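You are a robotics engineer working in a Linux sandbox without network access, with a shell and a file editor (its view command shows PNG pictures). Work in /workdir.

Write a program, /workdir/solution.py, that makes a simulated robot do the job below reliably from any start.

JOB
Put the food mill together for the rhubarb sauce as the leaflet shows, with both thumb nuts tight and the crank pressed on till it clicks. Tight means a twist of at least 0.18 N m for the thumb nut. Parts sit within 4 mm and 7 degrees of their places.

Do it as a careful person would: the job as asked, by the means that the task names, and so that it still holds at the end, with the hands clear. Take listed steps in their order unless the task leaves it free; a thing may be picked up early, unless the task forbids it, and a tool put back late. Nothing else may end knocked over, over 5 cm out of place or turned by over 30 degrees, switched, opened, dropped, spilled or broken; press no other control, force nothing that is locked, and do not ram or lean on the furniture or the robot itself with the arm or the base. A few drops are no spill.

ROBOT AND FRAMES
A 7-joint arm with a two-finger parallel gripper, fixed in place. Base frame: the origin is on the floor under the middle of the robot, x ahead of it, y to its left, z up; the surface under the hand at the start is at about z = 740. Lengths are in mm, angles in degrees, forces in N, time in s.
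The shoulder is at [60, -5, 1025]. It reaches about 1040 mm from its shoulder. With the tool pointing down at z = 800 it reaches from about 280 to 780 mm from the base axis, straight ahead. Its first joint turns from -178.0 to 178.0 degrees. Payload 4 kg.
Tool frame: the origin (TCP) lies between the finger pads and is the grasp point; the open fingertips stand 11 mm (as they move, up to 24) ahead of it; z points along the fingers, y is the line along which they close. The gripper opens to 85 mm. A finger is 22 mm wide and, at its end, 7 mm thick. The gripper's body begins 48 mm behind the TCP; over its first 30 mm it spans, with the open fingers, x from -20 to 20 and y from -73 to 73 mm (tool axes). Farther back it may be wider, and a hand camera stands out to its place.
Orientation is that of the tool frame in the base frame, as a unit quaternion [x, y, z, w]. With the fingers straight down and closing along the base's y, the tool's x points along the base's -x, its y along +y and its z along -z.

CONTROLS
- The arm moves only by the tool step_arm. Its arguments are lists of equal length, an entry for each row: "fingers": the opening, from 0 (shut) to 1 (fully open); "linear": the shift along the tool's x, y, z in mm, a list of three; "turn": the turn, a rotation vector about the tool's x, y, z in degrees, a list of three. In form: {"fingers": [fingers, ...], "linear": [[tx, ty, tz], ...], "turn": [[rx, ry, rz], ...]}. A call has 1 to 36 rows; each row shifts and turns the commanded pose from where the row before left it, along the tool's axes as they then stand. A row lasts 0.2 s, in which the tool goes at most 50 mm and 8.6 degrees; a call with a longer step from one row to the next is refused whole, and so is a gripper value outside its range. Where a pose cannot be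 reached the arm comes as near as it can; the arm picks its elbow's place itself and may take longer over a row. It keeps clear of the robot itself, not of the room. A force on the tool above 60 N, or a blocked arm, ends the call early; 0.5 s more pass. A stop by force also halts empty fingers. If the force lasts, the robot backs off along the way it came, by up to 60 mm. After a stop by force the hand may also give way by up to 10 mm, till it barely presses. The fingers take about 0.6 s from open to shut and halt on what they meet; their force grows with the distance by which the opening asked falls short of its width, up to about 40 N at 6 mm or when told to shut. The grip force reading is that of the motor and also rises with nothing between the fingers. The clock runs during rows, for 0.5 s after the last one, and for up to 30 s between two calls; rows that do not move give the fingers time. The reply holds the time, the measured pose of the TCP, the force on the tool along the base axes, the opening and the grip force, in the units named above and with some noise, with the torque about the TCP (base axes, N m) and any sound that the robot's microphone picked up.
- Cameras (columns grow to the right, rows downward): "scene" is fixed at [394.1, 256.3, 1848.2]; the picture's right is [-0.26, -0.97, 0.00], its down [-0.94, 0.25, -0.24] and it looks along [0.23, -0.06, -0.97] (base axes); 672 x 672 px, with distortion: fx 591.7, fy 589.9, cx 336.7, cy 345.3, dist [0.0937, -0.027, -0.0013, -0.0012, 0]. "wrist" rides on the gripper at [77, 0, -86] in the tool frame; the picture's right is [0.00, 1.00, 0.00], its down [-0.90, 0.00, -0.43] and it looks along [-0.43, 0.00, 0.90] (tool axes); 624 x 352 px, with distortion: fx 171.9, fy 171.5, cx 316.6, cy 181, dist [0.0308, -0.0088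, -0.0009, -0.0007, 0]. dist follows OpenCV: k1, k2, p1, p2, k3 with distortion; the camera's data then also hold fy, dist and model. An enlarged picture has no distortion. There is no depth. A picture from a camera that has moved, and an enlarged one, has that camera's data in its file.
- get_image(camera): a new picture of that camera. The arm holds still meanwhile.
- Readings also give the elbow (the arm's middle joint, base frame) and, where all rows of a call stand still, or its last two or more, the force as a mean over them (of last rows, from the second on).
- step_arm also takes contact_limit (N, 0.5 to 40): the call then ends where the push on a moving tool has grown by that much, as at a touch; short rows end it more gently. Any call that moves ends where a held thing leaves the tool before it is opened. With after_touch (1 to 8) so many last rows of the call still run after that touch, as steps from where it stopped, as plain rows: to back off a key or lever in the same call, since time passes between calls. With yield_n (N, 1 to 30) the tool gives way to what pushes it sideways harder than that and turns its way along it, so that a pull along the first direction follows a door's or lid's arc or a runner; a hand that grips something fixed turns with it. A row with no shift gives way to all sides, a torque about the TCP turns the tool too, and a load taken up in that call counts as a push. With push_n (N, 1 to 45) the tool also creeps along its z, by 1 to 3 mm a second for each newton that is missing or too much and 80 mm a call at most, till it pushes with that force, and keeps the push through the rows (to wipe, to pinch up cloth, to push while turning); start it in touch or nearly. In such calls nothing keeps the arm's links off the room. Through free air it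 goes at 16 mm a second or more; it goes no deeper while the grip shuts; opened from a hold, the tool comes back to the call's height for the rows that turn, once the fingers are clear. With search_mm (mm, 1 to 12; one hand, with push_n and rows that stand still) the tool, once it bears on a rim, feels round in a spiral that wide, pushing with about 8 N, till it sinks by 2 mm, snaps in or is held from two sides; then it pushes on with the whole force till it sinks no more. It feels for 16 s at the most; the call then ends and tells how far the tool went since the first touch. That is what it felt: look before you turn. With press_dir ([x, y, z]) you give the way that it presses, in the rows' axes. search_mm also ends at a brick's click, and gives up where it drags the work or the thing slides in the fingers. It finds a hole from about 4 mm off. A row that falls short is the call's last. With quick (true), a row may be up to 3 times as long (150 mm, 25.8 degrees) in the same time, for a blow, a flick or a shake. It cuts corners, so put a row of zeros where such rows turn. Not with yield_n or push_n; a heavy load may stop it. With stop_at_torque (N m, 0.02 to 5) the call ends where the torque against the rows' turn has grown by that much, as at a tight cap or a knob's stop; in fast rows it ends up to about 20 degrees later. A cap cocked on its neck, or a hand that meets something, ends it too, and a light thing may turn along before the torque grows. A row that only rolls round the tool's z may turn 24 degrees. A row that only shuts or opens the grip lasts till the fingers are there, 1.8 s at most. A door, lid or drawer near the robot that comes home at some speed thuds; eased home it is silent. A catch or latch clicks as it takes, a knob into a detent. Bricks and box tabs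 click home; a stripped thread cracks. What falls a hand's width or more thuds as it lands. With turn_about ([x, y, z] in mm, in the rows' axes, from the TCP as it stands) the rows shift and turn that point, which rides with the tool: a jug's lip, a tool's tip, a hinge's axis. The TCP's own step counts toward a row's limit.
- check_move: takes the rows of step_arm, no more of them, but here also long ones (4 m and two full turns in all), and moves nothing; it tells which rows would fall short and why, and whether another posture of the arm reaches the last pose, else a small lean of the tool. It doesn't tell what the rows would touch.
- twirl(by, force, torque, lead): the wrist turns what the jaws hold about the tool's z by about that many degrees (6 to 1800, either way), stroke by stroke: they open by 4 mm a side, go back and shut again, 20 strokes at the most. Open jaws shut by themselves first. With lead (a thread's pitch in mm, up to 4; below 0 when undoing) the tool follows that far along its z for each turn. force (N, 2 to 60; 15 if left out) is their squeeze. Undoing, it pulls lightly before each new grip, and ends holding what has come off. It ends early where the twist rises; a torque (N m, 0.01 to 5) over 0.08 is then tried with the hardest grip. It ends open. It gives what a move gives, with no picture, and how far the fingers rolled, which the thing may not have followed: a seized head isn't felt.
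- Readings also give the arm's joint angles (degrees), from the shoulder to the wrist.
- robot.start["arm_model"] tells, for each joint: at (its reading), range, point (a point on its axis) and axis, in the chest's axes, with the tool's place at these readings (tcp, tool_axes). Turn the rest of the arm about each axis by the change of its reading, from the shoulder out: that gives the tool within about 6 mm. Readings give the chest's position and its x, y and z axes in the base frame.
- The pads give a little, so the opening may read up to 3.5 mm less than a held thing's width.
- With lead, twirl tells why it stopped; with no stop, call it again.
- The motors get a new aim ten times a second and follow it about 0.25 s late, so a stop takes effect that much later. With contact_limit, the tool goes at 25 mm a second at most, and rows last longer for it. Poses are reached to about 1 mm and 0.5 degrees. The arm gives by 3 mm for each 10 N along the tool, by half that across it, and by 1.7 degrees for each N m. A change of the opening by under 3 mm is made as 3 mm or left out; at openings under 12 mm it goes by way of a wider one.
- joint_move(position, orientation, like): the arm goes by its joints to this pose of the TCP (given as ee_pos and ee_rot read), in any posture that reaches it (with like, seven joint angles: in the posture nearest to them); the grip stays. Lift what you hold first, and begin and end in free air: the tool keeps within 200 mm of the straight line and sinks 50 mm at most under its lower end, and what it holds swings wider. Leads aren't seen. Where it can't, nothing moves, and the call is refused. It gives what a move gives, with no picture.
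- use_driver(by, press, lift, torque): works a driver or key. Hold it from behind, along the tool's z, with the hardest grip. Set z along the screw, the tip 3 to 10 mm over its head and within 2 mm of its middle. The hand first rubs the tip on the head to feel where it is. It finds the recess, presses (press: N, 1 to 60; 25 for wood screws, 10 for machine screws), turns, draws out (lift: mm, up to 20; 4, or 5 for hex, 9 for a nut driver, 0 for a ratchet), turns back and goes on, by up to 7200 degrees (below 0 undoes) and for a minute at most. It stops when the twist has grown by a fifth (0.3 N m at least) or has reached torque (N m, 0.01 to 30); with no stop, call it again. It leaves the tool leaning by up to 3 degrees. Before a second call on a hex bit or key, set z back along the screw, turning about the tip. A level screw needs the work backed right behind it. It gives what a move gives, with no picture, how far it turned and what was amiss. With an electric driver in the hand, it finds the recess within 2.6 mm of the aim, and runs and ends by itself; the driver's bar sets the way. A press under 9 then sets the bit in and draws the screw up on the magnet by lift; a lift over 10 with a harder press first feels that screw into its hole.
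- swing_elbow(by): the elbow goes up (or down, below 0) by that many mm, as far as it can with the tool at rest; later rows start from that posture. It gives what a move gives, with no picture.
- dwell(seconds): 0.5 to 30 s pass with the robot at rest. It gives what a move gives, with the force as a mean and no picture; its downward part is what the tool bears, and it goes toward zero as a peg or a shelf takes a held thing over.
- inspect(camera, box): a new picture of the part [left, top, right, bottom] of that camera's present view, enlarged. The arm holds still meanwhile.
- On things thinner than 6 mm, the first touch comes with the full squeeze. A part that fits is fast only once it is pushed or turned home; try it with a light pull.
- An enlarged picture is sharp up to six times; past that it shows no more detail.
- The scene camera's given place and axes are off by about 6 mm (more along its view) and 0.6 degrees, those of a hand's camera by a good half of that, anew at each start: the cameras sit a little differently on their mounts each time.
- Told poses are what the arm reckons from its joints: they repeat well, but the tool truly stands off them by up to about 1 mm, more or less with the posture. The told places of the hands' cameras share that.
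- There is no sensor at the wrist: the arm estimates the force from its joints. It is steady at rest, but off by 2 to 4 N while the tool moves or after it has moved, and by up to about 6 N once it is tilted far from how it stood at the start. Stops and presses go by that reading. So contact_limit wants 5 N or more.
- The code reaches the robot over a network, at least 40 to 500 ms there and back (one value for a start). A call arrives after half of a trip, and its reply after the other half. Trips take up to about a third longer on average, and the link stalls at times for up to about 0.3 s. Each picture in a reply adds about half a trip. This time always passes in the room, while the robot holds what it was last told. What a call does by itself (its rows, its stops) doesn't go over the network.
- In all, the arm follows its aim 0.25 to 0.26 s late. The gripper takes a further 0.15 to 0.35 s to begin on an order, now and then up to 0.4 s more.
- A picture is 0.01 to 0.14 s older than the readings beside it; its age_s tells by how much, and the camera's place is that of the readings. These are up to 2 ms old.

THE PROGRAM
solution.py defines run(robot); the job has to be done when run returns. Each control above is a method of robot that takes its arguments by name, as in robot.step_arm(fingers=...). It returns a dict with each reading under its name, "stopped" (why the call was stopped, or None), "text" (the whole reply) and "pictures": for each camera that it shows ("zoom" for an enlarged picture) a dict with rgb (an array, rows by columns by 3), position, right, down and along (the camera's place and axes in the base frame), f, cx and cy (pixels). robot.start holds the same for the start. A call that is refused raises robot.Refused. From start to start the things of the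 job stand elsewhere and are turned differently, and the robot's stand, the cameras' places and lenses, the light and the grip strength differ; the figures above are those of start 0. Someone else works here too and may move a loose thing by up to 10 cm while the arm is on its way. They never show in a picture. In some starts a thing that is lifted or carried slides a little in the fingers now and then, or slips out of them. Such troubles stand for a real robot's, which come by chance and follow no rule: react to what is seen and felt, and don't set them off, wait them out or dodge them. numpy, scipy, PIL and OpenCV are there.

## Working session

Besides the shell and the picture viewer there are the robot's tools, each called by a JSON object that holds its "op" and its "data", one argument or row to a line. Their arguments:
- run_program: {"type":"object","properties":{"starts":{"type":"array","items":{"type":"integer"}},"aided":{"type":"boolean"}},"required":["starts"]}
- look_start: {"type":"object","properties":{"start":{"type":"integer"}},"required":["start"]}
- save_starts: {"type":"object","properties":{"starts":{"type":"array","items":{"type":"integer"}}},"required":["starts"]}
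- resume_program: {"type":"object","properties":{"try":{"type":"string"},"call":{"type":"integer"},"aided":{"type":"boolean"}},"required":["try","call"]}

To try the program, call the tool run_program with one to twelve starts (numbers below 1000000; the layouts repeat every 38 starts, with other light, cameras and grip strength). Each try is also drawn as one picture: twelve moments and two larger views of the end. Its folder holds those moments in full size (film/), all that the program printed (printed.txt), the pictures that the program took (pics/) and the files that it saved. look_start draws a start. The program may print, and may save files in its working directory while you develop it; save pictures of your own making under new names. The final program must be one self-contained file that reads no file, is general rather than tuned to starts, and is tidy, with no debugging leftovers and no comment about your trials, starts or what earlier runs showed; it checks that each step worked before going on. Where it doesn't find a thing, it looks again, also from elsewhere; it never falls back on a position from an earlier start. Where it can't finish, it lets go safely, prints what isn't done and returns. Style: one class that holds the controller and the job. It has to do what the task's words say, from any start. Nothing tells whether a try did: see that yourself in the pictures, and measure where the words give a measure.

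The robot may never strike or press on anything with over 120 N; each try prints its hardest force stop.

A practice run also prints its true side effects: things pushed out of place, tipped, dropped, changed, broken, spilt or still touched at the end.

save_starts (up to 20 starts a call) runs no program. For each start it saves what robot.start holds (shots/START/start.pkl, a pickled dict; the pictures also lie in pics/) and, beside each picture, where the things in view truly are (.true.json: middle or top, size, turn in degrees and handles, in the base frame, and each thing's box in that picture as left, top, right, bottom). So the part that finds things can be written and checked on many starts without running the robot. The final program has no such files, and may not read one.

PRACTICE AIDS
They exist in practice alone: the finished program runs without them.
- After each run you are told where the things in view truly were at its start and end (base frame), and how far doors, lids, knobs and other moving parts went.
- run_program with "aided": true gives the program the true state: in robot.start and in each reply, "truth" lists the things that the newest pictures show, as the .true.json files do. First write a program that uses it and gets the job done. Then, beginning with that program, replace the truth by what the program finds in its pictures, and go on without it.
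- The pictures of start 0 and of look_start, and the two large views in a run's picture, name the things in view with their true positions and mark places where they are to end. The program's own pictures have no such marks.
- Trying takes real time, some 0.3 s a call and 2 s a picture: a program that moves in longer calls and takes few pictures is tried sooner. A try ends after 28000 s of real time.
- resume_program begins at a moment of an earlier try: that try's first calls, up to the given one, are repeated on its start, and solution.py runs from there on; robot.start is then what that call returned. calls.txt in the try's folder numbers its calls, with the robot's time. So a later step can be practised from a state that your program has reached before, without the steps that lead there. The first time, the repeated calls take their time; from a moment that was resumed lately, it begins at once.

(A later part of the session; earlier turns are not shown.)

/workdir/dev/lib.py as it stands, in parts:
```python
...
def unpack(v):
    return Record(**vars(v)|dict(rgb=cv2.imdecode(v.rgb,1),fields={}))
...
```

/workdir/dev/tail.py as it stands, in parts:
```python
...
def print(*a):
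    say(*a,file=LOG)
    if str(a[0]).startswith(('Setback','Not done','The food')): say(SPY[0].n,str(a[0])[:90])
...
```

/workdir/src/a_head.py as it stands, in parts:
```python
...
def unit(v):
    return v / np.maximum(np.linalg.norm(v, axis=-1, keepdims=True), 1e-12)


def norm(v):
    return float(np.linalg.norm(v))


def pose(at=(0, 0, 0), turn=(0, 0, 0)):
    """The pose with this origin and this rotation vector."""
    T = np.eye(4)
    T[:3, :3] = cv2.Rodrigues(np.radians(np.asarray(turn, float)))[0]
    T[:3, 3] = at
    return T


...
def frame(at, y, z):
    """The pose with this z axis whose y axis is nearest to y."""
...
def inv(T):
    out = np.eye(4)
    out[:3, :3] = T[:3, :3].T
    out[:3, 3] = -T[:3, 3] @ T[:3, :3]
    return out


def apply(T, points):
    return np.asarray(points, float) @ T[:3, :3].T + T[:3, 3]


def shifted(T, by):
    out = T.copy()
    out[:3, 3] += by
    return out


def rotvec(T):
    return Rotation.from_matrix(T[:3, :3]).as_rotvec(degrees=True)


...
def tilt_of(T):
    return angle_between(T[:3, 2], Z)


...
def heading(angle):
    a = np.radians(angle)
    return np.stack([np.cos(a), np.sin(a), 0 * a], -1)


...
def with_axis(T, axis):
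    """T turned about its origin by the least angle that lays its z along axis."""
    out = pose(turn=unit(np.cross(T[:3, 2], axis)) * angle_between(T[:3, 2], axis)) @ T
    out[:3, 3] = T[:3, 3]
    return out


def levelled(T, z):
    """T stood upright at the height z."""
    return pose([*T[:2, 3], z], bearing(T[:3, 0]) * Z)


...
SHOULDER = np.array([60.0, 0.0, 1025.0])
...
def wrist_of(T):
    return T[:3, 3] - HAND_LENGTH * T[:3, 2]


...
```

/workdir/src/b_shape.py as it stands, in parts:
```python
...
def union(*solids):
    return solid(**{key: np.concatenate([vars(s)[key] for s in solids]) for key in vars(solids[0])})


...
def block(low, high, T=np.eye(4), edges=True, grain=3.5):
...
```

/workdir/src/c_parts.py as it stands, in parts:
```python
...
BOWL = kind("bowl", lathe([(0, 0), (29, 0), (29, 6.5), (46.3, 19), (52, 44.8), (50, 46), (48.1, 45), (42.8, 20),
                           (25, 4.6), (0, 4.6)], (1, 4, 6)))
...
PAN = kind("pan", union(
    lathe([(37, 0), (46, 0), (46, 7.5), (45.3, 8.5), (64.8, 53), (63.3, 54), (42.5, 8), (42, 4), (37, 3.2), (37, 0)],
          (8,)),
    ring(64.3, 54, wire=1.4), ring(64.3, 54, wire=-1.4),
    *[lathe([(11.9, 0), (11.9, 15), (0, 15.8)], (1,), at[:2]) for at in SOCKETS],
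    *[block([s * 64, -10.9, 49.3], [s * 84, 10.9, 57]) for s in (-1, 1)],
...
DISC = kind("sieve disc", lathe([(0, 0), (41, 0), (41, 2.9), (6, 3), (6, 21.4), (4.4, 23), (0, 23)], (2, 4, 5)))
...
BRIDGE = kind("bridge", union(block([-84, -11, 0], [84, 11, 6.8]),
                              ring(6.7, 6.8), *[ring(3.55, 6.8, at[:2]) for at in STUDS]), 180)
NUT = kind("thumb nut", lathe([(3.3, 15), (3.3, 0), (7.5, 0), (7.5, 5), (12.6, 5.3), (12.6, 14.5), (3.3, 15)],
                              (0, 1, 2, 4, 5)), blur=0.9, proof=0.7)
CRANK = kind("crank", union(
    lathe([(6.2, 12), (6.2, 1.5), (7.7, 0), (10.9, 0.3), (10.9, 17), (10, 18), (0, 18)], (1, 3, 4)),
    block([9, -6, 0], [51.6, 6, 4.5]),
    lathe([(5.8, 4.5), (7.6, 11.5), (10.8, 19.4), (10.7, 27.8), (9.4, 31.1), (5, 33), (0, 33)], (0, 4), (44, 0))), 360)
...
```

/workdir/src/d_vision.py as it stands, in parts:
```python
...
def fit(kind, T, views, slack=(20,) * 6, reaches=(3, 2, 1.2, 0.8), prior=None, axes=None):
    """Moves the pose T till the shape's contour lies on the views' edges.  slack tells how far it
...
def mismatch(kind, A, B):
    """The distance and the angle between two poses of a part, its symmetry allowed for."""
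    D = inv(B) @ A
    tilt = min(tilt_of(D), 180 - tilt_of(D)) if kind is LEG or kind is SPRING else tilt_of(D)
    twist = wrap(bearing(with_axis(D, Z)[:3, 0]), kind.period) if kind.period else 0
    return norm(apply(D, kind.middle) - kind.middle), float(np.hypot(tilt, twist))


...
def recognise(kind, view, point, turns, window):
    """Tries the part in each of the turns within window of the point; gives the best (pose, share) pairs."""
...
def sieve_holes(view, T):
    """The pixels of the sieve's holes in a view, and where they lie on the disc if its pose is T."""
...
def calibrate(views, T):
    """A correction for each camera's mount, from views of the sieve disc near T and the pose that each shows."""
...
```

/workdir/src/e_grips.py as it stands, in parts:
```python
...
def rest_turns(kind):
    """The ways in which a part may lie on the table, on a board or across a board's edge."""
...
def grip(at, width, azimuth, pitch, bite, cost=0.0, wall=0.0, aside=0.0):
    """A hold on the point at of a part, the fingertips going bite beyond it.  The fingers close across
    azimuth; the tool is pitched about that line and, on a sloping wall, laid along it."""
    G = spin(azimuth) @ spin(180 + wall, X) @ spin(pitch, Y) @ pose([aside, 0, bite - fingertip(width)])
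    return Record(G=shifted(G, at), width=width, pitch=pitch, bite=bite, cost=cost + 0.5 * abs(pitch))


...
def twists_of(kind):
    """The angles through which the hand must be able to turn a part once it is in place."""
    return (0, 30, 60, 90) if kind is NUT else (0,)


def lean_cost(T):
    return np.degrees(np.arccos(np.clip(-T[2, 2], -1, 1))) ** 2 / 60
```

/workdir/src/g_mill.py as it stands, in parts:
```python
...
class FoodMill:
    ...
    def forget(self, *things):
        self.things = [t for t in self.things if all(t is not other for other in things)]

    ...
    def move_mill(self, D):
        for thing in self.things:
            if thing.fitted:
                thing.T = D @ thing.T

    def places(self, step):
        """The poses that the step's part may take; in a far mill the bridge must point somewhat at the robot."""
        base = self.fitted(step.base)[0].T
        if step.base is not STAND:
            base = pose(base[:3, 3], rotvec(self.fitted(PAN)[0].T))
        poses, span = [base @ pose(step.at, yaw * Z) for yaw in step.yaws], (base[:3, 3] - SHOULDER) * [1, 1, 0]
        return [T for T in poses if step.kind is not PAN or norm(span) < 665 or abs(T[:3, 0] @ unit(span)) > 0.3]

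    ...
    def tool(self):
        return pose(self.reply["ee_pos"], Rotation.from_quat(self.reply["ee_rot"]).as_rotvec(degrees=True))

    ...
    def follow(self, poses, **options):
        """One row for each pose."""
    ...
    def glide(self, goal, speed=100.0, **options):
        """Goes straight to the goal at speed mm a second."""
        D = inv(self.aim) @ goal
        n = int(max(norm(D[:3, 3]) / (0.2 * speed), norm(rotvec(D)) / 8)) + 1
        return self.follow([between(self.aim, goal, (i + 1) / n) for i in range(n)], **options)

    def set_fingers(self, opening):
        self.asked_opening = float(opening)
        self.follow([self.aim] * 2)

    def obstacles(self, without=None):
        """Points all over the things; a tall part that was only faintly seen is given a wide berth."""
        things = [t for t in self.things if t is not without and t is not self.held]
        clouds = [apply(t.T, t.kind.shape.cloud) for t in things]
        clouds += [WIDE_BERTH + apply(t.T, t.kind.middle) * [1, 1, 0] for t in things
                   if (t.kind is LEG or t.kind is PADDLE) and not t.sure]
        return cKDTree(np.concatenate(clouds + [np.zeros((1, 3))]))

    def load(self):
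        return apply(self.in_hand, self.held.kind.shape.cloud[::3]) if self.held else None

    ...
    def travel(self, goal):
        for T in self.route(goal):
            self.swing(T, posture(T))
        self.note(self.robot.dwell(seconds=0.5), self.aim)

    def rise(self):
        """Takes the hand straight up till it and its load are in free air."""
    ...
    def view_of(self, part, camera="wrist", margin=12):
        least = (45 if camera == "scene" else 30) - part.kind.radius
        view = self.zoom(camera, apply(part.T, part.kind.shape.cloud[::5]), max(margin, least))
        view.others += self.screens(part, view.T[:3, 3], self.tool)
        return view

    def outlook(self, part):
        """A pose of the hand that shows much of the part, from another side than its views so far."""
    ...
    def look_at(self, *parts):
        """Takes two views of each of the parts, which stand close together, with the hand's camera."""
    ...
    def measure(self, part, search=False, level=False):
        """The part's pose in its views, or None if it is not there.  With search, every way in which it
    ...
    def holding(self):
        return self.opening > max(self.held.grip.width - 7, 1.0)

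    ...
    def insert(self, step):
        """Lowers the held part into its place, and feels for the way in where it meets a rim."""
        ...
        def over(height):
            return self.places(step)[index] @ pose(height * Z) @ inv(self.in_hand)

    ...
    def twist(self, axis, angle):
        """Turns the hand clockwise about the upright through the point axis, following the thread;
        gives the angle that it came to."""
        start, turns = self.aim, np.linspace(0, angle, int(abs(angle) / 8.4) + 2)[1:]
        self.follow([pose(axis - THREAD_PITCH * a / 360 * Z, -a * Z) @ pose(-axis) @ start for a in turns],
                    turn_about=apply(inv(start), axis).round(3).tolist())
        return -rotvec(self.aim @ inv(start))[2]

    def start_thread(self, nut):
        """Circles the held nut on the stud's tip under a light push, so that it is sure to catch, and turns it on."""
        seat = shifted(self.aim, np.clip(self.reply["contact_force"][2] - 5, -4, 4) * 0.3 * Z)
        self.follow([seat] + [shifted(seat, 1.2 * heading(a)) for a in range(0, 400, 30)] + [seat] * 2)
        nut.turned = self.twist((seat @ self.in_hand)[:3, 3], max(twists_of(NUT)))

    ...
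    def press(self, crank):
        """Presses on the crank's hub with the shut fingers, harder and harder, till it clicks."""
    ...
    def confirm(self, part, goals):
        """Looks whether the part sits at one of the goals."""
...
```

```bash
cd /workdir && cat dev/tail.py build.sh dev/seg.sh dev/lib.py dev/plantest.py; cat /tmp/t5.py
```

```text
# ======== dev harness
import pickle,time,os,sys
np.set_printoptions(suppress=True,precision=2,linewidth=200)
KINDS={k.name:k for k in (STAND,BOWL,LEG,PAN,DISC,PADDLE,SPRING,BRIDGE,NUT,CRANK,PARTS_BOARD,PAN_BOARD,LEAFLET)}
T0=time.time(); EXTRA=True
say=print
LOG=open('log.txt','w',buffering=1)
def print(*a):
    say(*a,file=LOG)
    if str(a[0]).startswith(('Setback','Not done','The food')): say(SPY[0].n,str(a[0])[:90])
def P6(T): return np.r_[T[:3,3],rotvec(T)]
SPY=[]
class Spy:
    def __init__(s,r): s.r=r; s.n=0; s.start=r.start; s.Refused=r.Refused; s.truth=[]; s.known=[]; s.see(r.start); SPY.append(s)
    def see(s,o):
        if not o.get('truth'): return
        s.truth=o['truth']
        for t in s.truth:
            if all(k['name']!=t['name'] or norm(np.subtract(k['centre'],t['centre']))>6 for k in s.known):
                if s.n and norm(np.subtract(t['centre'],s.pos))>75: print(f'  ~{s.n} truth new',t['name'],t['centre'],t['yaw'],t['tilt'])
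                s.known.append(t)
    def __getattr__(s,name):
        def f(**k):
            fr=sys._getframe(1)
            while fr.f_code.co_name in('follow','glide'): fr=fr.f_back
            try: o=getattr(s.r,name)(**k)
            except s.Refused as e: print('  #REFUSED',name,e,np.round(k.get('like',0))); raise
            s.n+=1; s.pos=o.get('ee_pos',vars(s).get('pos',[0,0,0]))
            if name=='inspect': s.see(o)
            elif 'ft_torque' in o: s.tq=vars(s).get('tq',[])[-20:]+[(name[0],o['ft_torque'][2],o['ee_rot'])]
            if name not in('inspect','dwell','get_image','check_move') or 'heard' in o['text']:
                ex=[l[:70] for l in o['text'].split('\n') if not l.startswith(('clock','ee_','contact_f','ft_t','width','gripper_f','joint','elbow','chest','mean f'))]
                print(f"  #{s.n} {fr.f_code.co_name} t{o.get('clock',0):.0f} p{o.get('ee_pos')} F{o.get('contact_force')} w{o.get('width')} g{o.get('gripper_force')} q{[round(a) for a in o.get('joint angles',[])]}".replace(', ',','),*[f'{a[:4]}={b}' for a,b in k.items() if not isinstance(b,list)],*ex)
            return o
        return f
_fit=fit
FITS=[]
def fit(kind,T,views,*a,**k):
    r=_fit(kind,T,views,*a,**k)
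    if sys._getframe(1).f_code.co_name!='recognise': FITS.append((kind,T,views,r)); del FITS[:-30]
    return r
def draw(v,kind,T):
    im=v.rgb[:,:,::-1].copy(); _,px,_=outline_in(v,kind.shape,T,v.others)
    for u in px: cv2.circle(im,(int(u[0]*8),int(u[1]*8)),5,(0,255,0),-1,cv2.LINE_AA,3)
    return im
def packed(v): return Record(**vars(v)|dict(fields={},rgb=cv2.imencode('.png',v.rgb)[1],others=[(solid(o.cones,o.boxes),P) for o,P in v.others]))
_calibrate=calibrate
def calibrate(views,T):
    pickle.dump(([(packed(v),P) for v,P in views],T),open(f'v/{SPY[0].n:04d}_cal.pkl','wb'))
    r=_calibrate(views,T); print('@ cal',r and {k:P6(v) for k,v in r.items()}); return r
class Dev(FoodMill):
    def __init__(s,robot,state=None):
        os.makedirs('v',exist_ok=True)
        if state: s.robot=Spy(robot); s.reply=robot.start; s.load_state('/workdir/runs/'+state)
        else: super().__init__(Spy(robot))
    def true(s,kind,T):
        tr=[t for t in s.robot.truth if t['name'].endswith(kind.name)]
        if not tr: return ''
        c=apply(T,kind.middle+(9*Y if kind is PAN else 0)); t=min(tr,key=lambda t:norm(c-t['centre']))
        return f" err {(c-t['centre']).round(1)} ttilt {t['tilt']} tyaw {t['yaw']:.0f}"
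    def report(s,tag,last=False):
        if not FITS: return
        kind,T0_,views,(T,share)=FITS[-1] if last else max(FITS,key=lambda f:f[3][1])
        print(f'@{s.robot.n} {tag} {kind.name} share {share:.2f} at',apply(T,kind.middle).round(1),f'tilt {tilt_of(T):.1f} yaw {bearing(T[:3,0]):.1f} moved',np.round(mismatch(kind,T,FITS[0][1]),1),s.true(kind,T))
        for i,v in enumerate(views[:2]): cv2.imwrite(f'v/{s.robot.n:04d}_{tag}_{kind.name.split()[-1]}{i}.jpg',draw(v,kind,T))
        pickle.dump((kind.name,FITS[0][1],T,s.tool,[packed(v) for v in views],s.robot.truth),open(f'v/{s.robot.n:04d}_{tag}.pkl','wb'))
    def save(s,tag):
        d={k:v for k,v in vars(s).items() if k not in('robot','things','held')}
        d['things']=[Record(**vars(t)|dict(kind=t.kind.name,views=[],step=[i for i,x in enumerate(STEPS) if x is getattr(t,'step',0)])) for t in s.things]; d['held']=[i for i,t in enumerate(s.things) if t is s.held]; d['refuted']=[]
        pickle.dump(d,open(f'state_{s.robot.n}.pkl','wb')); print(f'== {tag} call {s.robot.n} rt {time.time()-T0:.0f} cpu {time.process_time():.0f}')
    def load_state(s,f):
        d=pickle.load(open(f,'rb')); vars(s).update(d); s.robot.n=int(f.split('_')[-1][:-4]); s.robot.pos=s.reply['ee_pos']
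        for t in s.things: t.kind=KINDS[t.kind]; t.step=STEPS[t.step[0]] if t.step else None
        s.held=s.things[d['held'][0]] if d['held'] else None
    def do_step(s,step):
        s.save('begin %d %s'%([x is step for x in STEPS].index(True),step.kind.name)); super().do_step(step)
    def tiles(s,camera):
        t=list(super().tiles(camera)); pickle.dump([packed(v) for v in t],open(f'v/{s.robot.n:04d}_tiles.pkl','wb')); return t
    def survey(s,*a):
        super().survey(*a); FITS.clear()
        print(f'@{s.robot.n} survey',*[f"{t.kind.name.split()[-1]} {t.merit:.2f} {apply(t.T,t.kind.middle)[:2].round().astype(int)} t{tilt_of(t.T):.0f};" for t in s.things if not t.fitted or t.kind is STAND])
    def rise(s):
        if sys._getframe(1).f_code.co_name=='take': s.report('pre',True); FITS.clear()
        super().rise()
    def stroke(s,nut,start,angle):
        s.robot.tq=[]
        r=super().stroke(nut,start,angle); tr=''; raw=' '.join(f"{t:.2f}" for n,t,q in s.robot.tq[-4:])
        if r>.1 and s.robot.truth:
            s.robot.inspect(camera='wrist',box=[200,100,420,300]); tr=[(t['centre'],t['yaw']) for t in s.robot.truth if 'bridge' in t['name'] or 'nut' in t['name'] and norm(nut.T[:3,3]-t['centre'])<30]
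        print(f'@{s.robot.n} stroke {angle:.0f} total {nut.turned:.0f} took {r:.2f} lean {180-tilt_of(start):.0f}',tr,raw); return r
def _wrap(name,last):
    def f(s,*a,**k):
        FITS.clear()
        try: return getattr(FoodMill,name)(s,*a,**k)
        finally:
            s.report(name.split('_')[-1],last); FITS.clear()
            if name=='see_hold' and s.held: print('   in hand vs plan',P6(pose(-14*Z)@s.in_hand@s.held.grip.G@pose(14*Z)),'pitch',s.held.grip.pitch,'bite',s.held.grip.bite,f'lean {180-tilt_of(s.tool):.0f}')
    setattr(Dev,name,f)
for _n,_l in (('measure',0),('see_hold',0),('check_mill',0),('take',1)): _wrap(_n,_l)
def run(robot):
    if not RESUME: return Dev(robot).assemble()
    m=Dev(robot,RESUME[0])
    for st in STEPS[RESUME[1]:RESUME[2]]:
        if not m.persist(m.do_step,st): break
#!/bin/bash
# usage: build.sh [state first last]
cd /workdir; cat src/*.py dev/tail.py > solution.py
if [ -n "$1" ]; then echo "RESUME=('$1',$2,$3)" >> solution.py; else echo "RESUME=None" >> solution.py; fi
python -m py_compile solution.py
#!/bin/bash
# seg.sh run_start a b [filter-out]
awk -v a=$2 -v b=$3 '{ if (match($0,/[#@~][0-9]+/)) {n=substr($0,RSTART+1,RLENGTH-1)+0} if (n>=a&&n<=b) print}' /workdir/runs/$1/log.txt | grep -v "${4:-XXXX}" | sed -e 's/thumb //g' -e 's/  */ /g' | cut -c1-${W:-190}
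import glob,pickle,json,sys,time
for _f in sorted(glob.glob('/workdir/src/*.py')): exec(compile(open(_f).read(),_f,'exec'))
np.set_printoptions(suppress=True,precision=2,linewidth=200)
def tile(ims,cols,out,labels=None):
    h=max(i.shape[0] for i in ims);w=max(i.shape[1] for i in ims)
    o=np.zeros((h*((len(ims)+cols-1)//cols),w*cols,3),np.uint8)
    for k,i in enumerate(ims):
        i=np.ascontiguousarray(i[:,:,::-1])
        if labels: cv2.putText(i,str(labels[k]),(3,15),0,.5,(0,0,0),3);cv2.putText(i,str(labels[k]),(3,15),0,.5,(0,255,255),1)
        o[h*(k//cols):h*(k//cols)+i.shape[0],w*(k%cols):w*(k%cols)+i.shape[1]]=i
    cv2.imwrite(out,o)
def mkview(pic,cam,mounts=None):
    T=pose(pic['position']); T[:3,:3]=np.c_[pic['right'],pic['down'],pic['along']]
    T=frame(T[:3,3],T[:3,1],T[:3,2])
    if mounts: T=T@mounts[cam]
    return Record(rgb=pic['rgb'],T=T,f=pic['f'],centre=np.array([pic['cx'],pic['cy']]),fields={},others=[],camera=cam,doubt=.3 if cam=='wrist' else 2)
def overlay(v,shape,T,sc=1,crop=None,others=None):
    im=cv2.resize(v.rgb,None,fx=sc,fy=sc,interpolation=cv2.INTER_CUBIC)
    _,px,_=outline_in(v,shape,T,v.others if others is None else others); px=(px+.5)*sc-.5
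    for u in np.round(px).astype(int):
        if 0<=u[0]<im.shape[1]-1 and 0<=u[1]<im.shape[0]-1:
            im[u[1],u[0]]=(0,255,0)
            if sc>1.2: cv2.circle(im,(int(u[0]),int(u[1])),1,(0,255,0),-1)
    if crop and len(px):
        lo=np.maximum(px.min(0)-crop,0).astype(int);hi=np.maximum((px.max(0)+crop).astype(int),lo+5); im=im[lo[1]:hi[1],lo[0]:hi[0]]
    return im
KINDS={k.name:k for k in (STAND,BOWL,LEG,PAN,DISC,PADDLE,SPRING,BRIDGE,NUT,CRANK,PARTS_BOARD,PAN_BOARD,LEAFLET)}
def loadm(f):
    s=FoodMill.__new__(FoodMill); d=pickle.load(open('/workdir/runs/'+f,'rb')); vars(s).update(d)
    for t in s.things: t.kind=KINDS[t.kind]
    s.held=s.things[d['held'][0]] if d['held'] else None
    return s
def survey_data(f):
    d=pickle.load(open(f,'rb')); tiles=[mkview(p|dict(rgb=cv2.imdecode(p['rgb'],1)),'scene') for p in d['tiles']]
    names={t['name'] for t in d['truth']}
    return tiles,d['truth']+[t for t in d['start']['truth'] if t['name'] not in names]
def unpack(v):
    return Record(**vars(v)|dict(rgb=cv2.imdecode(v.rgb,1),fields={}))
def loadfit(f):
    name,T0,T,tool,views,truth=pickle.load(open(f,'rb'))
    return KINDS[name],T0,T,tool,[unpack(v) for v in views],truth
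exec(open('/workdir/dev/lib.py').read())
def show(g,part): return g and f'pitch {g.pitch} bite {g.bite} lean {180-tilt_of(part.T@g.G):.0f}'
def chain(s,step,part):
    kind=step.kind; out=[]
    for _ in range(4):
        t=time.time(); g=s.plan_hold(part,fitting_grips(kind),s.places(step),step.clear+20,twists_of(kind))
        if g: return out+[f'FIT {show(g,part)} {time.time()-t:.0f}s']
        for goals in s.rests(part):
            g=s.plan_hold(part,righting_grips(kind),goals,40)
            if g: break
        if not g: return out+[f'NONE {time.time()-t:.0f}s']
        txt=show(g,part)
        for goals in s.rests(part):
            i=s.best_goal(goals,g.G,g.width,40,s.obstacles(part))[1]
            if i is not None: break
        part.T=goals[i]; out.append(f'{txt} -> t{tilt_of(part.T):.0f} {part.T[:2,3].round()} {time.time()-t:.0f}s')
    return out+['LOOP']
if __name__=='__main__':
  for a in sys.argv[1:]:
    f,k=a.split(':'); s=loadm(f); step=STEPS[int(k)]
    for part in s.loose(step.kind):
        print(a,part.T[:3,3].round(),round(tilt_of(part.T)),chain(s,step,part),flush=True); s.forget(part)
    if step.kind is NUT:
        t=time.time(); st,sw=s.plan_strokes(Record(T=shifted(s.places(step)[0],-6.5*Z))); print('strokes',st[:3,3],180-tilt_of(st),sw,time.time()-t)
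exec(open('/workdir/dev/lib.py').read())
ims=[]
for v,T in pickle.load(open('runs/019_start0/hand.pkl','rb')):
    im=(255*(v.rgb/255.)**.6).astype(np.uint8).copy(); print(unit(apply(inv(T),v.T[:3,3])+100*Z))
    for B in np.r_[hand(38).boxes[-3:],CAMERA_BOX.boxes]:
        M=np.linalg.inv(np.r_[B,[[0,0,0,1]]]); c=np.array(list(itertools.product((-1,1),repeat=3))); p=project(v,apply(T@M,c)).round().astype(int)
        for i in range(8):
            for j in range(i):
                if np.abs(c[i]-c[j]).sum()==2: cv2.line(im,tuple(p[i]),tuple(p[j]),(0,255,0),1)
    ims.append(im)
tile(ims,2,'t.png')
```

```bash
cd /workdir && cat > /tmp/e1.py <<'EOF'
import sys; sys.path.insert(0,'/workdir/dev'); from ed import Ed
with Ed('src/b_shape.py') as e:
    e("    ray, near = unit(eye - points), 0.9\n","    ray, near, far = unit(eye - points), 0.9, np.linalg.norm(eye - points, axis=1, keepdims=True)\n")
    e("out |= ((t > near) & (np.abs(","out |= ((t > near) & (t < far) & (np.abs(")
    e("(leave > enter + 0.3) & (leave > near))","(leave > enter + 0.3) & (leave > near) & (enter < far))")
with Ed('src/c_parts.py') as e:
    e('''    return union(*pieces, block([-20, -30, -80], [20, 30, -48], edges=False, grain=60),
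                 block([-40, -44, -300], [40, 44, -70], edges=False, grain=60))
''','''    body = [([-20, -30, -80], [20, 30, -48]), ([-42, -44, -300], [42, 44, -70]),
            ([-60, -22, -132], [-38, 22, -85]), ([40, -47, -165], [85, 47, -133])]
    return union(*pieces, *[block(*corners, edges=False, grain=60) for corners in body])
''')
    e('"""The gripper and its camera in the tool\'s frame; the first two boxes are the pads."""','"""The gripper, without the box of its camera, in the tool\'s frame."""')
with Ed('src/g_mill.py') as e:
    e("np.abs(points - [30, 0, -130]) < [105, 110, 190]","np.abs(points - [20, 0, -130]) < [115, 110, 190]")
EOF
python /tmp/e1.py; ls runs/018_start44/v/*cal.pkl; grep -n "cal\|Setback" runs/018_start44/log.txt | head -30; cat > /tmp/t6.py <<'EOF'
exec(open('/workdir/dev/lib.py').read())
for f in sorted(glob.glob('runs/018_start44/v/*_cal.pkl'))[:3]:
    views,T=pickle.load(open(f,'rb')); views=[(unpack(v),P) for v,P in views]
    print(f,T[:3,3],tilt_of(T))
    for v,P in views:
        print('  ',v.camera,P[:3,3],round(tilt_of(P),1),len(sieve_holes(v,P)[0]),'share',round(fit(DISC,P,[v],(.01,)*6,(1,))[1],2),end=' | ')
        r=[]
        for dz in (-12,-6,0,6,12):
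            ray=unit(apply(P,DISC.middle)-v.T[:3,3])
            Q,s=fit(DISC,shifted(with_axis(P,T[:3,2]),ray*dz),[v],(10,10,10,8,8,1),(5,3,2,1.2,.8)); r.append((round(s,2),Q))
        s,Q=max(r,key=lambda p:p[0]); print([a for a,_ in r],Q[:3,3],round(tilt_of(Q),1),len(sieve_holes(v,Q)[0]))
EOF
python /tmp/t6.py
```

```text
runs/018_start44/v/0045_cal.pkl
runs/018_start44/v/0094_cal.pkl
runs/018_start44/v/0143_cal.pkl
runs/018_start44/v/0192_cal.pkl
runs/018_start44/v/0241_cal.pkl
runs/018_start44/v/0290_cal.pkl
19:@ cal None
20:Setback: the views of the sieve disc do not agree
40:@ cal None
41:Setback: the views of the sieve disc do not agree
61:@ cal None
62:Setback: the views of the sieve disc do not agree
82:@ cal None
83:Setback: the views of the sieve disc do not agree
103:@ cal None
104:Setback: the views of the sieve disc do not agree
124:@ cal None
125:Setback: the views of the sieve disc do not agree
runs/018_start44/v/0045_cal.pkl [590.68 -63.06 748.36] 5.34052100264857
   scene [604.1  -57.52 748.36] 5.3 269 share 0.65 | [0.92, 0.92, 0.92, 0.92, 0.92] [599.74 -62.65 762.66] 0.3 269
   wrist [590.68 -63.06 747.81] 5.5 66 share 0.65 | [0.87, 0.87, 0.87, 0.87, 0.87] [592.05 -64.08 738.96] 0.3 66
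   wrist [594.58 -52.69 749.36] 16.0 239 share 0.52 | [0.42, 0.43, 0.45, 0.48, 0.49] [595.57 -54.66 743.73] 12.6 251
   wrist [592.28 -54.97 747.77] 2.1 272 share 0.58 | [0.95, 0.95, 0.95, 0.95, 0.95] [590.19 -58.35 738.3 ] 0.5 271
   wrist [597.39 -63.62 748.52] 15.0 271 share 0.51 | [0.91, 0.9, 0.91, 0.87, 0.66] [596.26 -56.56 738.38] 0.3 272
   wrist [596.53 -58.89 749.49] 3.2 256 share 0.63 | [0.55, 0.88, 0.88, 0.88, 0.88] [602.67 -58.68 739.87] 0.4 264
   wrist [594.54 -60.72 748.18] 4.2 270 share 0.62 | [0.68, 0.68, 0.87, 0.87, 0.87] [597.82 -62.65 737.22] 0.5 270
runs/018_start44/v/0094_cal.pkl [592.56 -62.59 748.35] 5.1525620173299265
   scene [604.   -57.53 748.35] 5.2 269 share 0.66 | [0.93, 0.93, 0.93, 0.93, 0.93] [599.73 -62.64 762.66] 0.3 269
   wrist [592.56 -62.59 747.89] 2.6 71 share 0.67 | [0.87, 0.87, 0.87, 0.87, 0.87] [592.16 -63.96 738.82] 0.2 70
   wrist [589.19 -57.62 748.57] 2.2 263 share 0.59 | [0.59, 0.88, 0.88, 0.88, 0.88] [595.46 -60.91 736.96] 0.5 269
   wrist [592.25 -54.92 747.74] 2.0 271 share 0.59 | [0.95, 0.95, 0.95, 0.95, 0.95] [590.17 -58.28 738.29] 0.4 271
   wrist [599.19 -60.17 748.72] 3.0 272 share 0.52 | [0.92, 0.92, 0.92, 0.92, 0.92] [596.25 -56.51 737.9 ] 0.4 272
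   wrist [596.87 -59.6  749.07] 1.8 263 share 0.6 | [0.58, 0.87, 0.87, 0.87, 0.87] [602.62 -58.89 739.96] 0.4 266
   wrist [594.53 -63.63 747.93] 2.9 270 share 0.54 | [0.88, 0.88, 0.88, 0.88, 0.88] [597.94 -62.59 737.34] 0.3 271
runs/018_start44/v/0143_cal.pkl [593.82 -62.5  748.03] 0.8873158377580193
   scene [603.35 -55.92 748.03] 0.9 269 share 0.76 | [0.92, 0.92, 0.92, 0.92, 0.92] [599.75 -62.59 762.59] 0.3 269
   wrist [593.82 -62.5  749.64] 14.3 84 share 0.64 | [0.68, 0.87, 0.87, 0.87, 0.67] [592.02 -64.21 738.75] 0.4 88
   wrist [589.31 -58.69 748.11] 2.0 266 share 0.54 | [0.62, 0.88, 0.88, 0.88, 0.88] [595.48 -60.96 737.  ] 0.5 266
   wrist [592.45 -55.01 747.35] 2.4 270 share 0.6 | [0.94, 0.94, 0.94, 0.94, 0.94] [590.11 -58.21 738.34] 0.4 270
   wrist [597.84 -63.9  749.03] 14.3 271 share 0.48 | [0.53, 0.54, 0.55, 0.54, 0.44] [596.66 -59.54 740.64] 8.8 273
   wrist [597.63 -58.45 747.9 ] 6.2 263 share 0.56 | [0.59, 0.88, 0.88, 0.88, 0.88] [602.73 -58.57 739.93] 0.3 263
   wrist [594.96 -60.67 747.68] 4.2 275 share 0.6 | [0.63, 0.68, 0.87, 0.87, 0.87] [597.79 -62.54 737.5 ] 0.4 272
```

```bash
cd /workdir && cat > /tmp/e2.py <<'EOF'
import sys; sys.path.insert(0,'/workdir/dev'); from ed import Ed
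with Ed('src/d_vision.py') as e:
    e('''def sieve_holes(view, T):''','''def sight_disc(view, point, window):
    """The (pose, share) of the sieve disc in the view of a camera whose own place is not yet well known."""
    ray = unit(point - view.T[:3, 3])
    guesses = [T for depth in (-11, 0, 11)
               for T, _ in recognise(DISC, view, point + depth * ray, rest_turns(DISC), window)[:2]]
    return best_fit(fit(DISC, T, [view], (10, 10, 10, 8, 8, 1), (5, 3, 2, 1.2, 0.8)) for T in guesses)


def sieve_holes(view, T):''')
    e('''def distinct(kind, fits''','''def best_fit(fits):
    return max(fits, key=lambda pair: pair[1])


def distinct(kind, fits''')
    e('for s in sightings) < 5:','for s in sightings) < 4:')
with Ed('src/g_mill.py') as e:
    e('''        sightings, obstacles = [(self.view_of(disc, "scene"), disc.T)], self.obstacles()
''','''        view, obstacles = self.view_of(disc, "scene"), self.obstacles()
        sightings = [(view, sight_disc(view, apply(disc.T, DISC.middle), 10)[0])]
''')
    e("T, share = recognise(DISC, view, middle, rest_turns(DISC), leeway)[0]","T, share = sight_disc(view, middle, leeway)")
    e("if share < 0.55:\n                        self.refuted","if share < 0.6:\n                        self.refuted")
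    e('''            return max((fit(kind, levelled(T, part.T[2, 3]) if level else T, part.views, slack, reaches)
                        for T in guesses for reaches in ((6, 5, 4, 3, 2, 1.2, 0.8), (2, 1.5, 1, 0.8))),
                       key=lambda pair: pair[1])
''','''            return best_fit(fit(kind, levelled(T, part.T[2, 3]) if level else T, part.views, slack, reaches)
                            for T in guesses for reaches in ((6, 5, 4, 3, 2, 1.2, 0.8), (2, 1.5, 1, 0.8)))
''')
    e('''        """Looks from where the hand is whether the mill still stands where it stood."""
        mill, view = self.mill, self.view_of(self.mill)
        view.doubt = 0.01
        T, share = max((fit(mill.kind, mill.T, [view], (5, 5, 0.01, 0.001, 0.001, 3), reaches)
                        for reaches in ((5, 3, 2, 1.2, 0.8), (1.5, 1, 0.8))), key=lambda pair: pair[1])
        return share > 0.4 and max(mismatch(mill.kind, T, mill.T)) < 2.5
''','''        """Looks from where the hand is whether the mill still stands where it stood, and follows the bridge,
        which creeps a little on the legs after a nut was tightened."""
        mill, view = self.mill, self.view_of(self.mill)
        view.doubt = 0.01
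        T, share = best_fit(fit(mill.kind, mill.T, [view], (5, 5, 0.01, 0.001, 0.001, 3), reaches)
                            for reaches in ((5, 3, 2, 1.2, 0.8), (1.5, 1, 0.8)))
        unmoved = share > 0.4 and max(mismatch(mill.kind, T, mill.T)) < 2.5
        if unmoved and share > 0.55 and mill.kind is BRIDGE:
            self.move_mill(T @ inv(mill.T))
        return unmoved
''')
EOF
python /tmp/e2.py; cat > /tmp/t6.py <<'EOF'
exec(open('/workdir/dev/lib.py').read())
for f in sorted(glob.glob('runs/018_start44/v/*_cal.pkl'))[:2]+sorted(glob.glob('runs/018_start4[3589]/v/*_cal.pkl')):
    views,T=pickle.load(open(f,'rb')); views=[(unpack(v),P) for v,P in views]
    t=time.time(); r=[sight_disc(v,apply(T if i else P,DISC.middle),[10,70,25][min(i,2)]) for i,(v,P) in enumerate(views)]
    print(f,[round(s,2) for _,s in r],round(time.time()-t))
    c=calibrate([(v,P) for (v,_),(P,s) in zip(views,r)],T); print(c and {k:np.r_[v[:3,3],rotvec(v)] for k,v in c.items()})
EOF
python /tmp/t6.py; grep "@ cal" runs/018_start4[3589]/log.txt
```

```text
runs/018_start44/v/0045_cal.pkl [0.93, 0.86, 0.89, 0.96, 0.91, 0.88, 0.88] 12
{'wrist': array([ 4.92,  2.78, -9.75,  0.  , -0.19, -0.15]), 'scene': array([-4.88,  3.71, 13.83, -0.2 , -0.03,  0.33])}
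runs/018_start44/v/0094_cal.pkl [0.93, 0.87, 0.88, 0.95, 0.92, 0.88, 0.88] 11
{'wrist': array([ 4.97,  2.82, -9.89,  0.01, -0.2 , -0.15]), 'scene': array([-4.46,  3.81, 13.73, -0.19, -0.05,  0.35])}
runs/018_start43/v/0043_cal.pkl [0.84, 0.86, 0.88, 0.95, 0.94, 0.88, 0.89] 12
{'wrist': array([-0.83,  0.98, -1.22,  0.17, -0.03, -0.36]), 'scene': array([ 2.41, -1.12, -4.66, -0.27,  0.27,  0.09])}
runs/018_start45/v/0050_cal.pkl [0.94, 0.93, 0.87, 0.97, 0.98, 0.83, 0.91] 9
{'wrist': array([-4.59,  0.76, -4.79, -0.11, -0.01,  0.01]), 'scene': array([-2.64,  0.87, 10.87,  0.07,  0.35,  0.02])}
runs/018_start48/v/0047_cal.pkl [0.94, 0.84, 0.88, 0.94, 0.93, 0.82, 0.86] 9
{'wrist': array([ 0.63,  4.15,  2.47,  0.03,  0.18, -0.29]), 'scene': array([ 3.07,  3.36, -3.  ,  0.07,  0.92,  0.56])}
runs/018_start49/v/0045_cal.pkl [0.93, 0.87, 0.86, 0.95, 0.93, 0.86, 0.89] 9
{'wrist': array([ 1.44, -2.48, -6.88, -0.5 , -0.14, -0.2 ]), 'scene': array([ 0.52,  3.32, -4.91, -0.44, -0.56, -0.12])}
runs/018_start43/log.txt:@ cal {'wrist': array([-0.83,  0.98, -1.22,  0.17, -0.03, -0.36]), 'scene': array([ 2.41, -1.12, -4.66, -0.27,  0.27,  0.09])}
runs/018_start45/log.txt:@ cal {'wrist': array([-4.59,  0.76, -4.79, -0.11, -0.01,  0.01]), 'scene': array([-2.64,  0.87, 10.87,  0.07,  0.35,  0.02])}
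runs/018_start48/log.txt:@ cal {'wrist': array([ 0.63,  4.15,  2.47,  0.03,  0.18, -0.29]), 'scene': array([ 3.07,  3.36, -3.  ,  0.07,  0.92,  0.56])}
runs/018_start49/log.txt:@ cal {'wrist': array([ 1.44, -2.48, -6.88, -0.5 , -0.14, -0.2 ]), 'scene': array([ 0.51,  3.32, -4.91, -0.44, -0.56, -0.12])}
```

```bash
cd /workdir && for s in 39 45 46; do echo == $s; grep -n "insert\|start_thread" runs/018_start$s/log.txt | grep -B3 start_thread | cut -c1-150; done; grep -n "Setback" runs/018_start49/log.txt
```

```text
== 39
402:  #554 insert t904 p[619.3,289.0,940.4] F[0.7,-0.3,0.7] w24.4 g37.0 q[27,49,-1,50,1,81,-23]
403:  #555 insert t905 p[619.7,289.1,929.4] F[0.4,-0.9,1.2] w24.4 g36.7 q[27,50,-1,51,1,79,-23] cont=8
404:  #556 insert t907 p[619.6,289.0,924.3] F[0.0,-0.1,3.9] w24.1 g36.9 q[27,50,-1,52,0,79,-22] cont=7
405:  #557 start_thread t911 p[619.9,288.7,924.3] F[0.9,0.2,2.7] w24.1 g37.2 q[27,50,-1,52,0,78,-22]
539:  #686 insert t1176 p[631.5,140.7,939.2] F[-1.1,0.7,0.5] w23.7 g36.9 q[14,43,0,63,0,74,-24]
540:  #687 insert t1178 p[630.9,140.5,928.4] F[-0.1,0.0,0.6] w23.7 g36.8 q[14,43,0,64,0,72,-24] cont=8
541:  #688 insert t1179 p[632.1,140.9,923.7] F[-0.5,0.2,3.8] w23.7 g36.6 q[14,43,0,65,0,72,-24] cont=7
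542:  #689 start_thread t1183 p[632.0,140.9,923.7] F[0.1,-0.3,4.0] w23.7 g37.1 q[14,43,0,65,0,71,-24]
== 45
367:  #483 insert t793 p[462.0,184.6,939.3] F[-1.1,0.6,0.2] w23.9 g29.5 q[24,24,-1,96,0,60,-11]
368:  #484 insert t794 p[461.9,184.7,928.3] F[1.1,0.4,0.5] w23.9 g28.9 q[24,25,-1,97,0,58,-11] cont=8
369:  #485 insert t796 p[462.5,184.4,922.7] F[0.4,-0.3,2.8] w23.5 g28.8 q[24,26,-1,98,1,57,-11] cont=7
370:  #486 start_thread t800 p[462.5,184.6,922.7] F[1.7,-0.2,4.1] w23.5 g29.0 q[24,26,-1,98,1,57,-12]
503:  #613 insert t1072 p[590.9,107.2,937.9] F[-1.1,0.5,-1.1] w25.2 g29.0 q[11,36,0,75,0,68,-12]
504:  #614 insert t1073 p[590.7,106.8,927.7] F[0.3,-0.2,-1.2] w25.2 g28.6 q[11,37,0,76,0,67,-12] cont=8
505:  #615 insert t1075 p[590.8,107.1,920.2] F[-0.4,0.9,-1.6] w24.4 g29.1 q[11,37,0,77,0,66,-12] cont=7
506:  #616 start_thread t1079 p[590.6,106.8,918.9] F[-0.9,2.9,-1.6] w24.4 g28.8 q[11,37,0,77,0,65,-12]
== 46
378:  #512 insert t882 p[729.6,170.1,940.2] F[0.7,-2.8,0.8] w25.2 g38.9 q[11,53,-1,43,-5,76,36]
379:  #513 insert t883 p[729.6,169.8,929.2] F[0.9,-1.7,0.3] w25.2 g39.7 q[11,53,-1,45,-5,74,36] cont=8
380:  #514 insert t885 p[729.5,169.8,923.5] F[1.2,-0.8,1.9] w25.2 g38.9 q[11,53,-1,46,-5,73,37] cont=7
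381:  #515 start_thread t889 p[730.0,169.8,923.5] F[1.3,-1.9,3.2] w25.2 g38.8 q[11,53,-1,46,-5,73,37]
536:  #661 insert t1194 p[697.5,26.6,940.1] F[0.7,-2.4,-0.3] w25.2 g38.7 q[3,47,0,55,2,74,-15]
537:  #662 insert t1195 p[697.8,26.5,928.8] F[0.7,-1.4,0.7] w25.2 g39.3 q[3,47,0,56,2,72,-15] cont=8
538:  #663 insert t1197 p[698.2,25.8,925.7] F[-0.5,-1.0,5.5] w24.0 g38.7 q[3,47,0,57,2,72,-15] cont=7
539:  #664 start_thread t1201 p[697.8,25.9,925.7] F[-0.2,-1.4,4.8] w24.0 g38.2 q[3,47,0,57,2,71,-15]
342:Setback: the fingers met something on their way to the thumb nut
508:Setback: the fingers met something on their way to the thumb nut
526:Setback: the fingers met something on their way to the thumb nut
544:Setback: the fingers met something on their way to the thumb nut
562:Setback: the fingers met something on their way to the thumb nut
580:Setback: the fingers met something on their way to the thumb nut
597:Setback: the fingers met something on their way to the thumb nut
```

```bash
cd /workdir && cat > /tmp/e3.py <<'EOF'
import sys; sys.path.insert(0,'/workdir/dev'); from ed import Ed
with Ed('src/g_mill.py') as e:
    e("self.things, self.refuted = [], []","self.things, self.refuted, self.shunned = [], [], []")
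    e('''        stretch = max(norm(wrist_of(P) - SHOULDER) for P in poses)
        return (lean_cost(T) + max(stretch - 705, 0) + 4 * max(3 - room, 0) + max(abs(postures[0][6]) - 110, 0) / 5
                + max(30 - postures[0][5], 0))
''','''        stretch = max(norm(wrist_of(P) - SHOULDER) for P in poses)
        failures = sum(norm((T - P)[:3, 3]) < 20 and norm(rotvec(inv(P) @ T)) < 28 for P in self.shunned)
        return (lean_cost(T) + max(stretch - 705, 0) + 4 * max(3 - room, 0) + max(abs(postures[0][6]) - 110, 0) / 5
                + max(30 - postures[0][5], 0) + 60 * failures)
''')
    e('''    def take(self, part, grip):''','''    def reach_for(self, kind, T):
        """Brings the open fingers round a part; a pose at which they meet something is shunned from then on."""
        if self.glide(T, 25, contact_limit=9):
            self.shunned.append(T)
            self.glide(self.aim @ pose(-12 * Z), 25)
            raise RuntimeError(f"the hand met something on its way to the {kind.name}")

    def take(self, part, grip):''')
    e('''        if self.glide(T @ grip.G, 25, contact_limit=9):
            raise RuntimeError(f"the fingers met something on their way to the {kind.name}")
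''','''        self.reach_for(kind, T @ grip.G)
''')
    e('''        if self.glide(start, 25, contact_limit=9):
            raise RuntimeError("the fingers met something on their way to the thumb nut")
''','''        self.reach_for(NUT, start)
''')
    e('''    def let_go(self):
        part = self.held
        part.T = self.tool @ self.in_hand
        self.set_fingers(part.grip.width + 12)
        self.held = None
        if part.kind is BOWL or part.kind is PAN:
''','''    def release(self):
        part = self.held
        if not part.fitted:
            part.T = self.tool @ self.in_hand
        self.set_fingers(part.grip.width + 12)
        self.held = None

    def let_go(self):
        kind = self.held.kind
        self.release()
        if kind is BOWL or kind is PAN:
''')
    e('''        """Lowers the held part into its place, and feels for the way in where it meets a rim."""''',
      '''        """Lowers the held part into its place, and feels for the way in where it meets a rim.
        A nut goes as far as the tip of its stud."""''')
    e('''            raise RuntimeError(f"the {kind.name} did not go in")
''','''            self.shunned.append(over(0))
            raise RuntimeError(f"the {kind.name} did not go in")
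        if kind is NUT:
            self.catch_thread()
        self.held.T, self.held.fitted = self.places(step)[index], True

    def catch_thread(self):
        """Makes sure that the held nut bears on the stud, and circles it there under a light push till it is centred."""
        height = self.tool[2, 3]
        self.glide(shifted(self.aim, -1.2 * Z), 6)
        if self.tool[2, 3] < height - 0.8:
            raise RuntimeError("the thumb nut does not bear on the stud")
        seat = shifted(self.aim, np.clip(self.reply["contact_force"][2] - 5, -2, 6) * 0.3 * Z)
        self.follow([seat] + [shifted(seat, 1.2 * heading(a)) for a in range(0, 400, 30)] + [seat] * 2)
''')
    e('''        """Circles the held nut on the stud's tip under a light push, so that it is sure to catch, and turns it on."""
        seat = shifted(self.aim, np.clip(self.reply["contact_force"][2] - 5, -4, 4) * 0.3 * Z)
        self.follow([seat] + [shifted(seat, 1.2 * heading(a)) for a in range(0, 400, 30)] + [seat] * 2)
        nut.turned = self.twist((seat @ self.in_hand)[:3, 3], max(twists_of(NUT)))
''','''        """Gives the held nut its first twist, and leaves it on the stud."""
        axis = (self.aim @ self.in_hand)[:3, 3]
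        nut.turned = self.twist(axis, max(twists_of(NUT)))
        self.release()
        self.twist(axis, -nut.turned)
        self.rise()
''')
    e('''                self.start_thread(part)
            self.let_go()
''','''                self.start_thread(part)
            else:
                self.let_go()
''')
    e('''        lost = self.held and not self.holding()
''','''        if self.held and self.held.fitted:
            self.release()
        lost = self.held and not self.holding()
''')
    e('''        if kind is CRANK and not self.clicked:
            self.press(part)
''','''        if kind is CRANK and not self.clicked:
            self.press(part)
            self.confirm(part, self.places(step))
''')
    e('''    def look_at(self, *parts):
        """Takes two views of each of the parts, which stand close together, with the hand's camera."""
        for part in parts:
            part.views = []
        for _ in range(2):
            self.travel(self.outlook(parts[0]))
            for part in parts:
                part.views.append(self.view_of(part))
''','''    def look_at(self, *parts, anew=False):
        """Takes two views of each of the parts, which stand close together, with the hand's camera;
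        with anew, from other sides than the last time."""
        for part in parts:
            part.views = part.views if anew else []
        for _ in range(2):
            self.travel(self.outlook(parts[0]))
            for part in parts:
                part.views.append(self.view_of(part))
        for part in parts:
            part.views = part.views[-2:]
''')
    e('''        self.look_at(part)
        T = self.measure(part)
        if T is None and (T := self.measure(part, search=True)) is None:
            self.forget(part)
''','''        for anew in (False, True):
            self.look_at(part, anew=anew)
            if (T := self.measure(part)) is not None or (T := self.measure(part, search=True)) is not None:
                break
        else:
            self.forget(part)
''')
EOF
python /tmp/e3.py; grep -n "stopped" runs/018_start*/log.txt | grep insert | grep "w2[345]\." | cut -c1-220 | head
```

```text
runs/018_start47/log.txt:419:  #557 insert t1030 p[454.9,62.9,922.8] F[-1.9,-0.9,2.2] w23.8 g43.9 q[-4,37,1,86,-17,83,-28] cont=7 stopped in row 6: the force on the tool changed by as much as was aske
```

```bash
cd /workdir && cat > /tmp/e4.py <<'EOF'
import sys; sys.path.insert(0,'/workdir/dev'); from ed import Ed
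with Ed('src/g_mill.py') as e:
    e("            self.catch_thread()\n","            self.catch_thread(over(-2.8)[2, 3])\n")
    e("def catch_thread(self):","def catch_thread(self, lowest):")
    e('''        height = self.tool[2, 3]
        self.glide(shifted(self.aim, -1.2 * Z), 6)
        if self.tool[2, 3] < height - 0.8:
            raise RuntimeError("the thumb nut does not bear on the stud")
''','''        height = np.inf
        while self.tool[2, 3] < height - 0.6:
            height = self.tool[2, 3]
            if height < lowest:
                raise RuntimeError("the thumb nut does not bear on the stud")
            self.glide(shifted(self.aim, -1.2 * Z), 6)
''')
EOF
python /tmp/e4.py; ./build.sh
```

```text
(no output)
```

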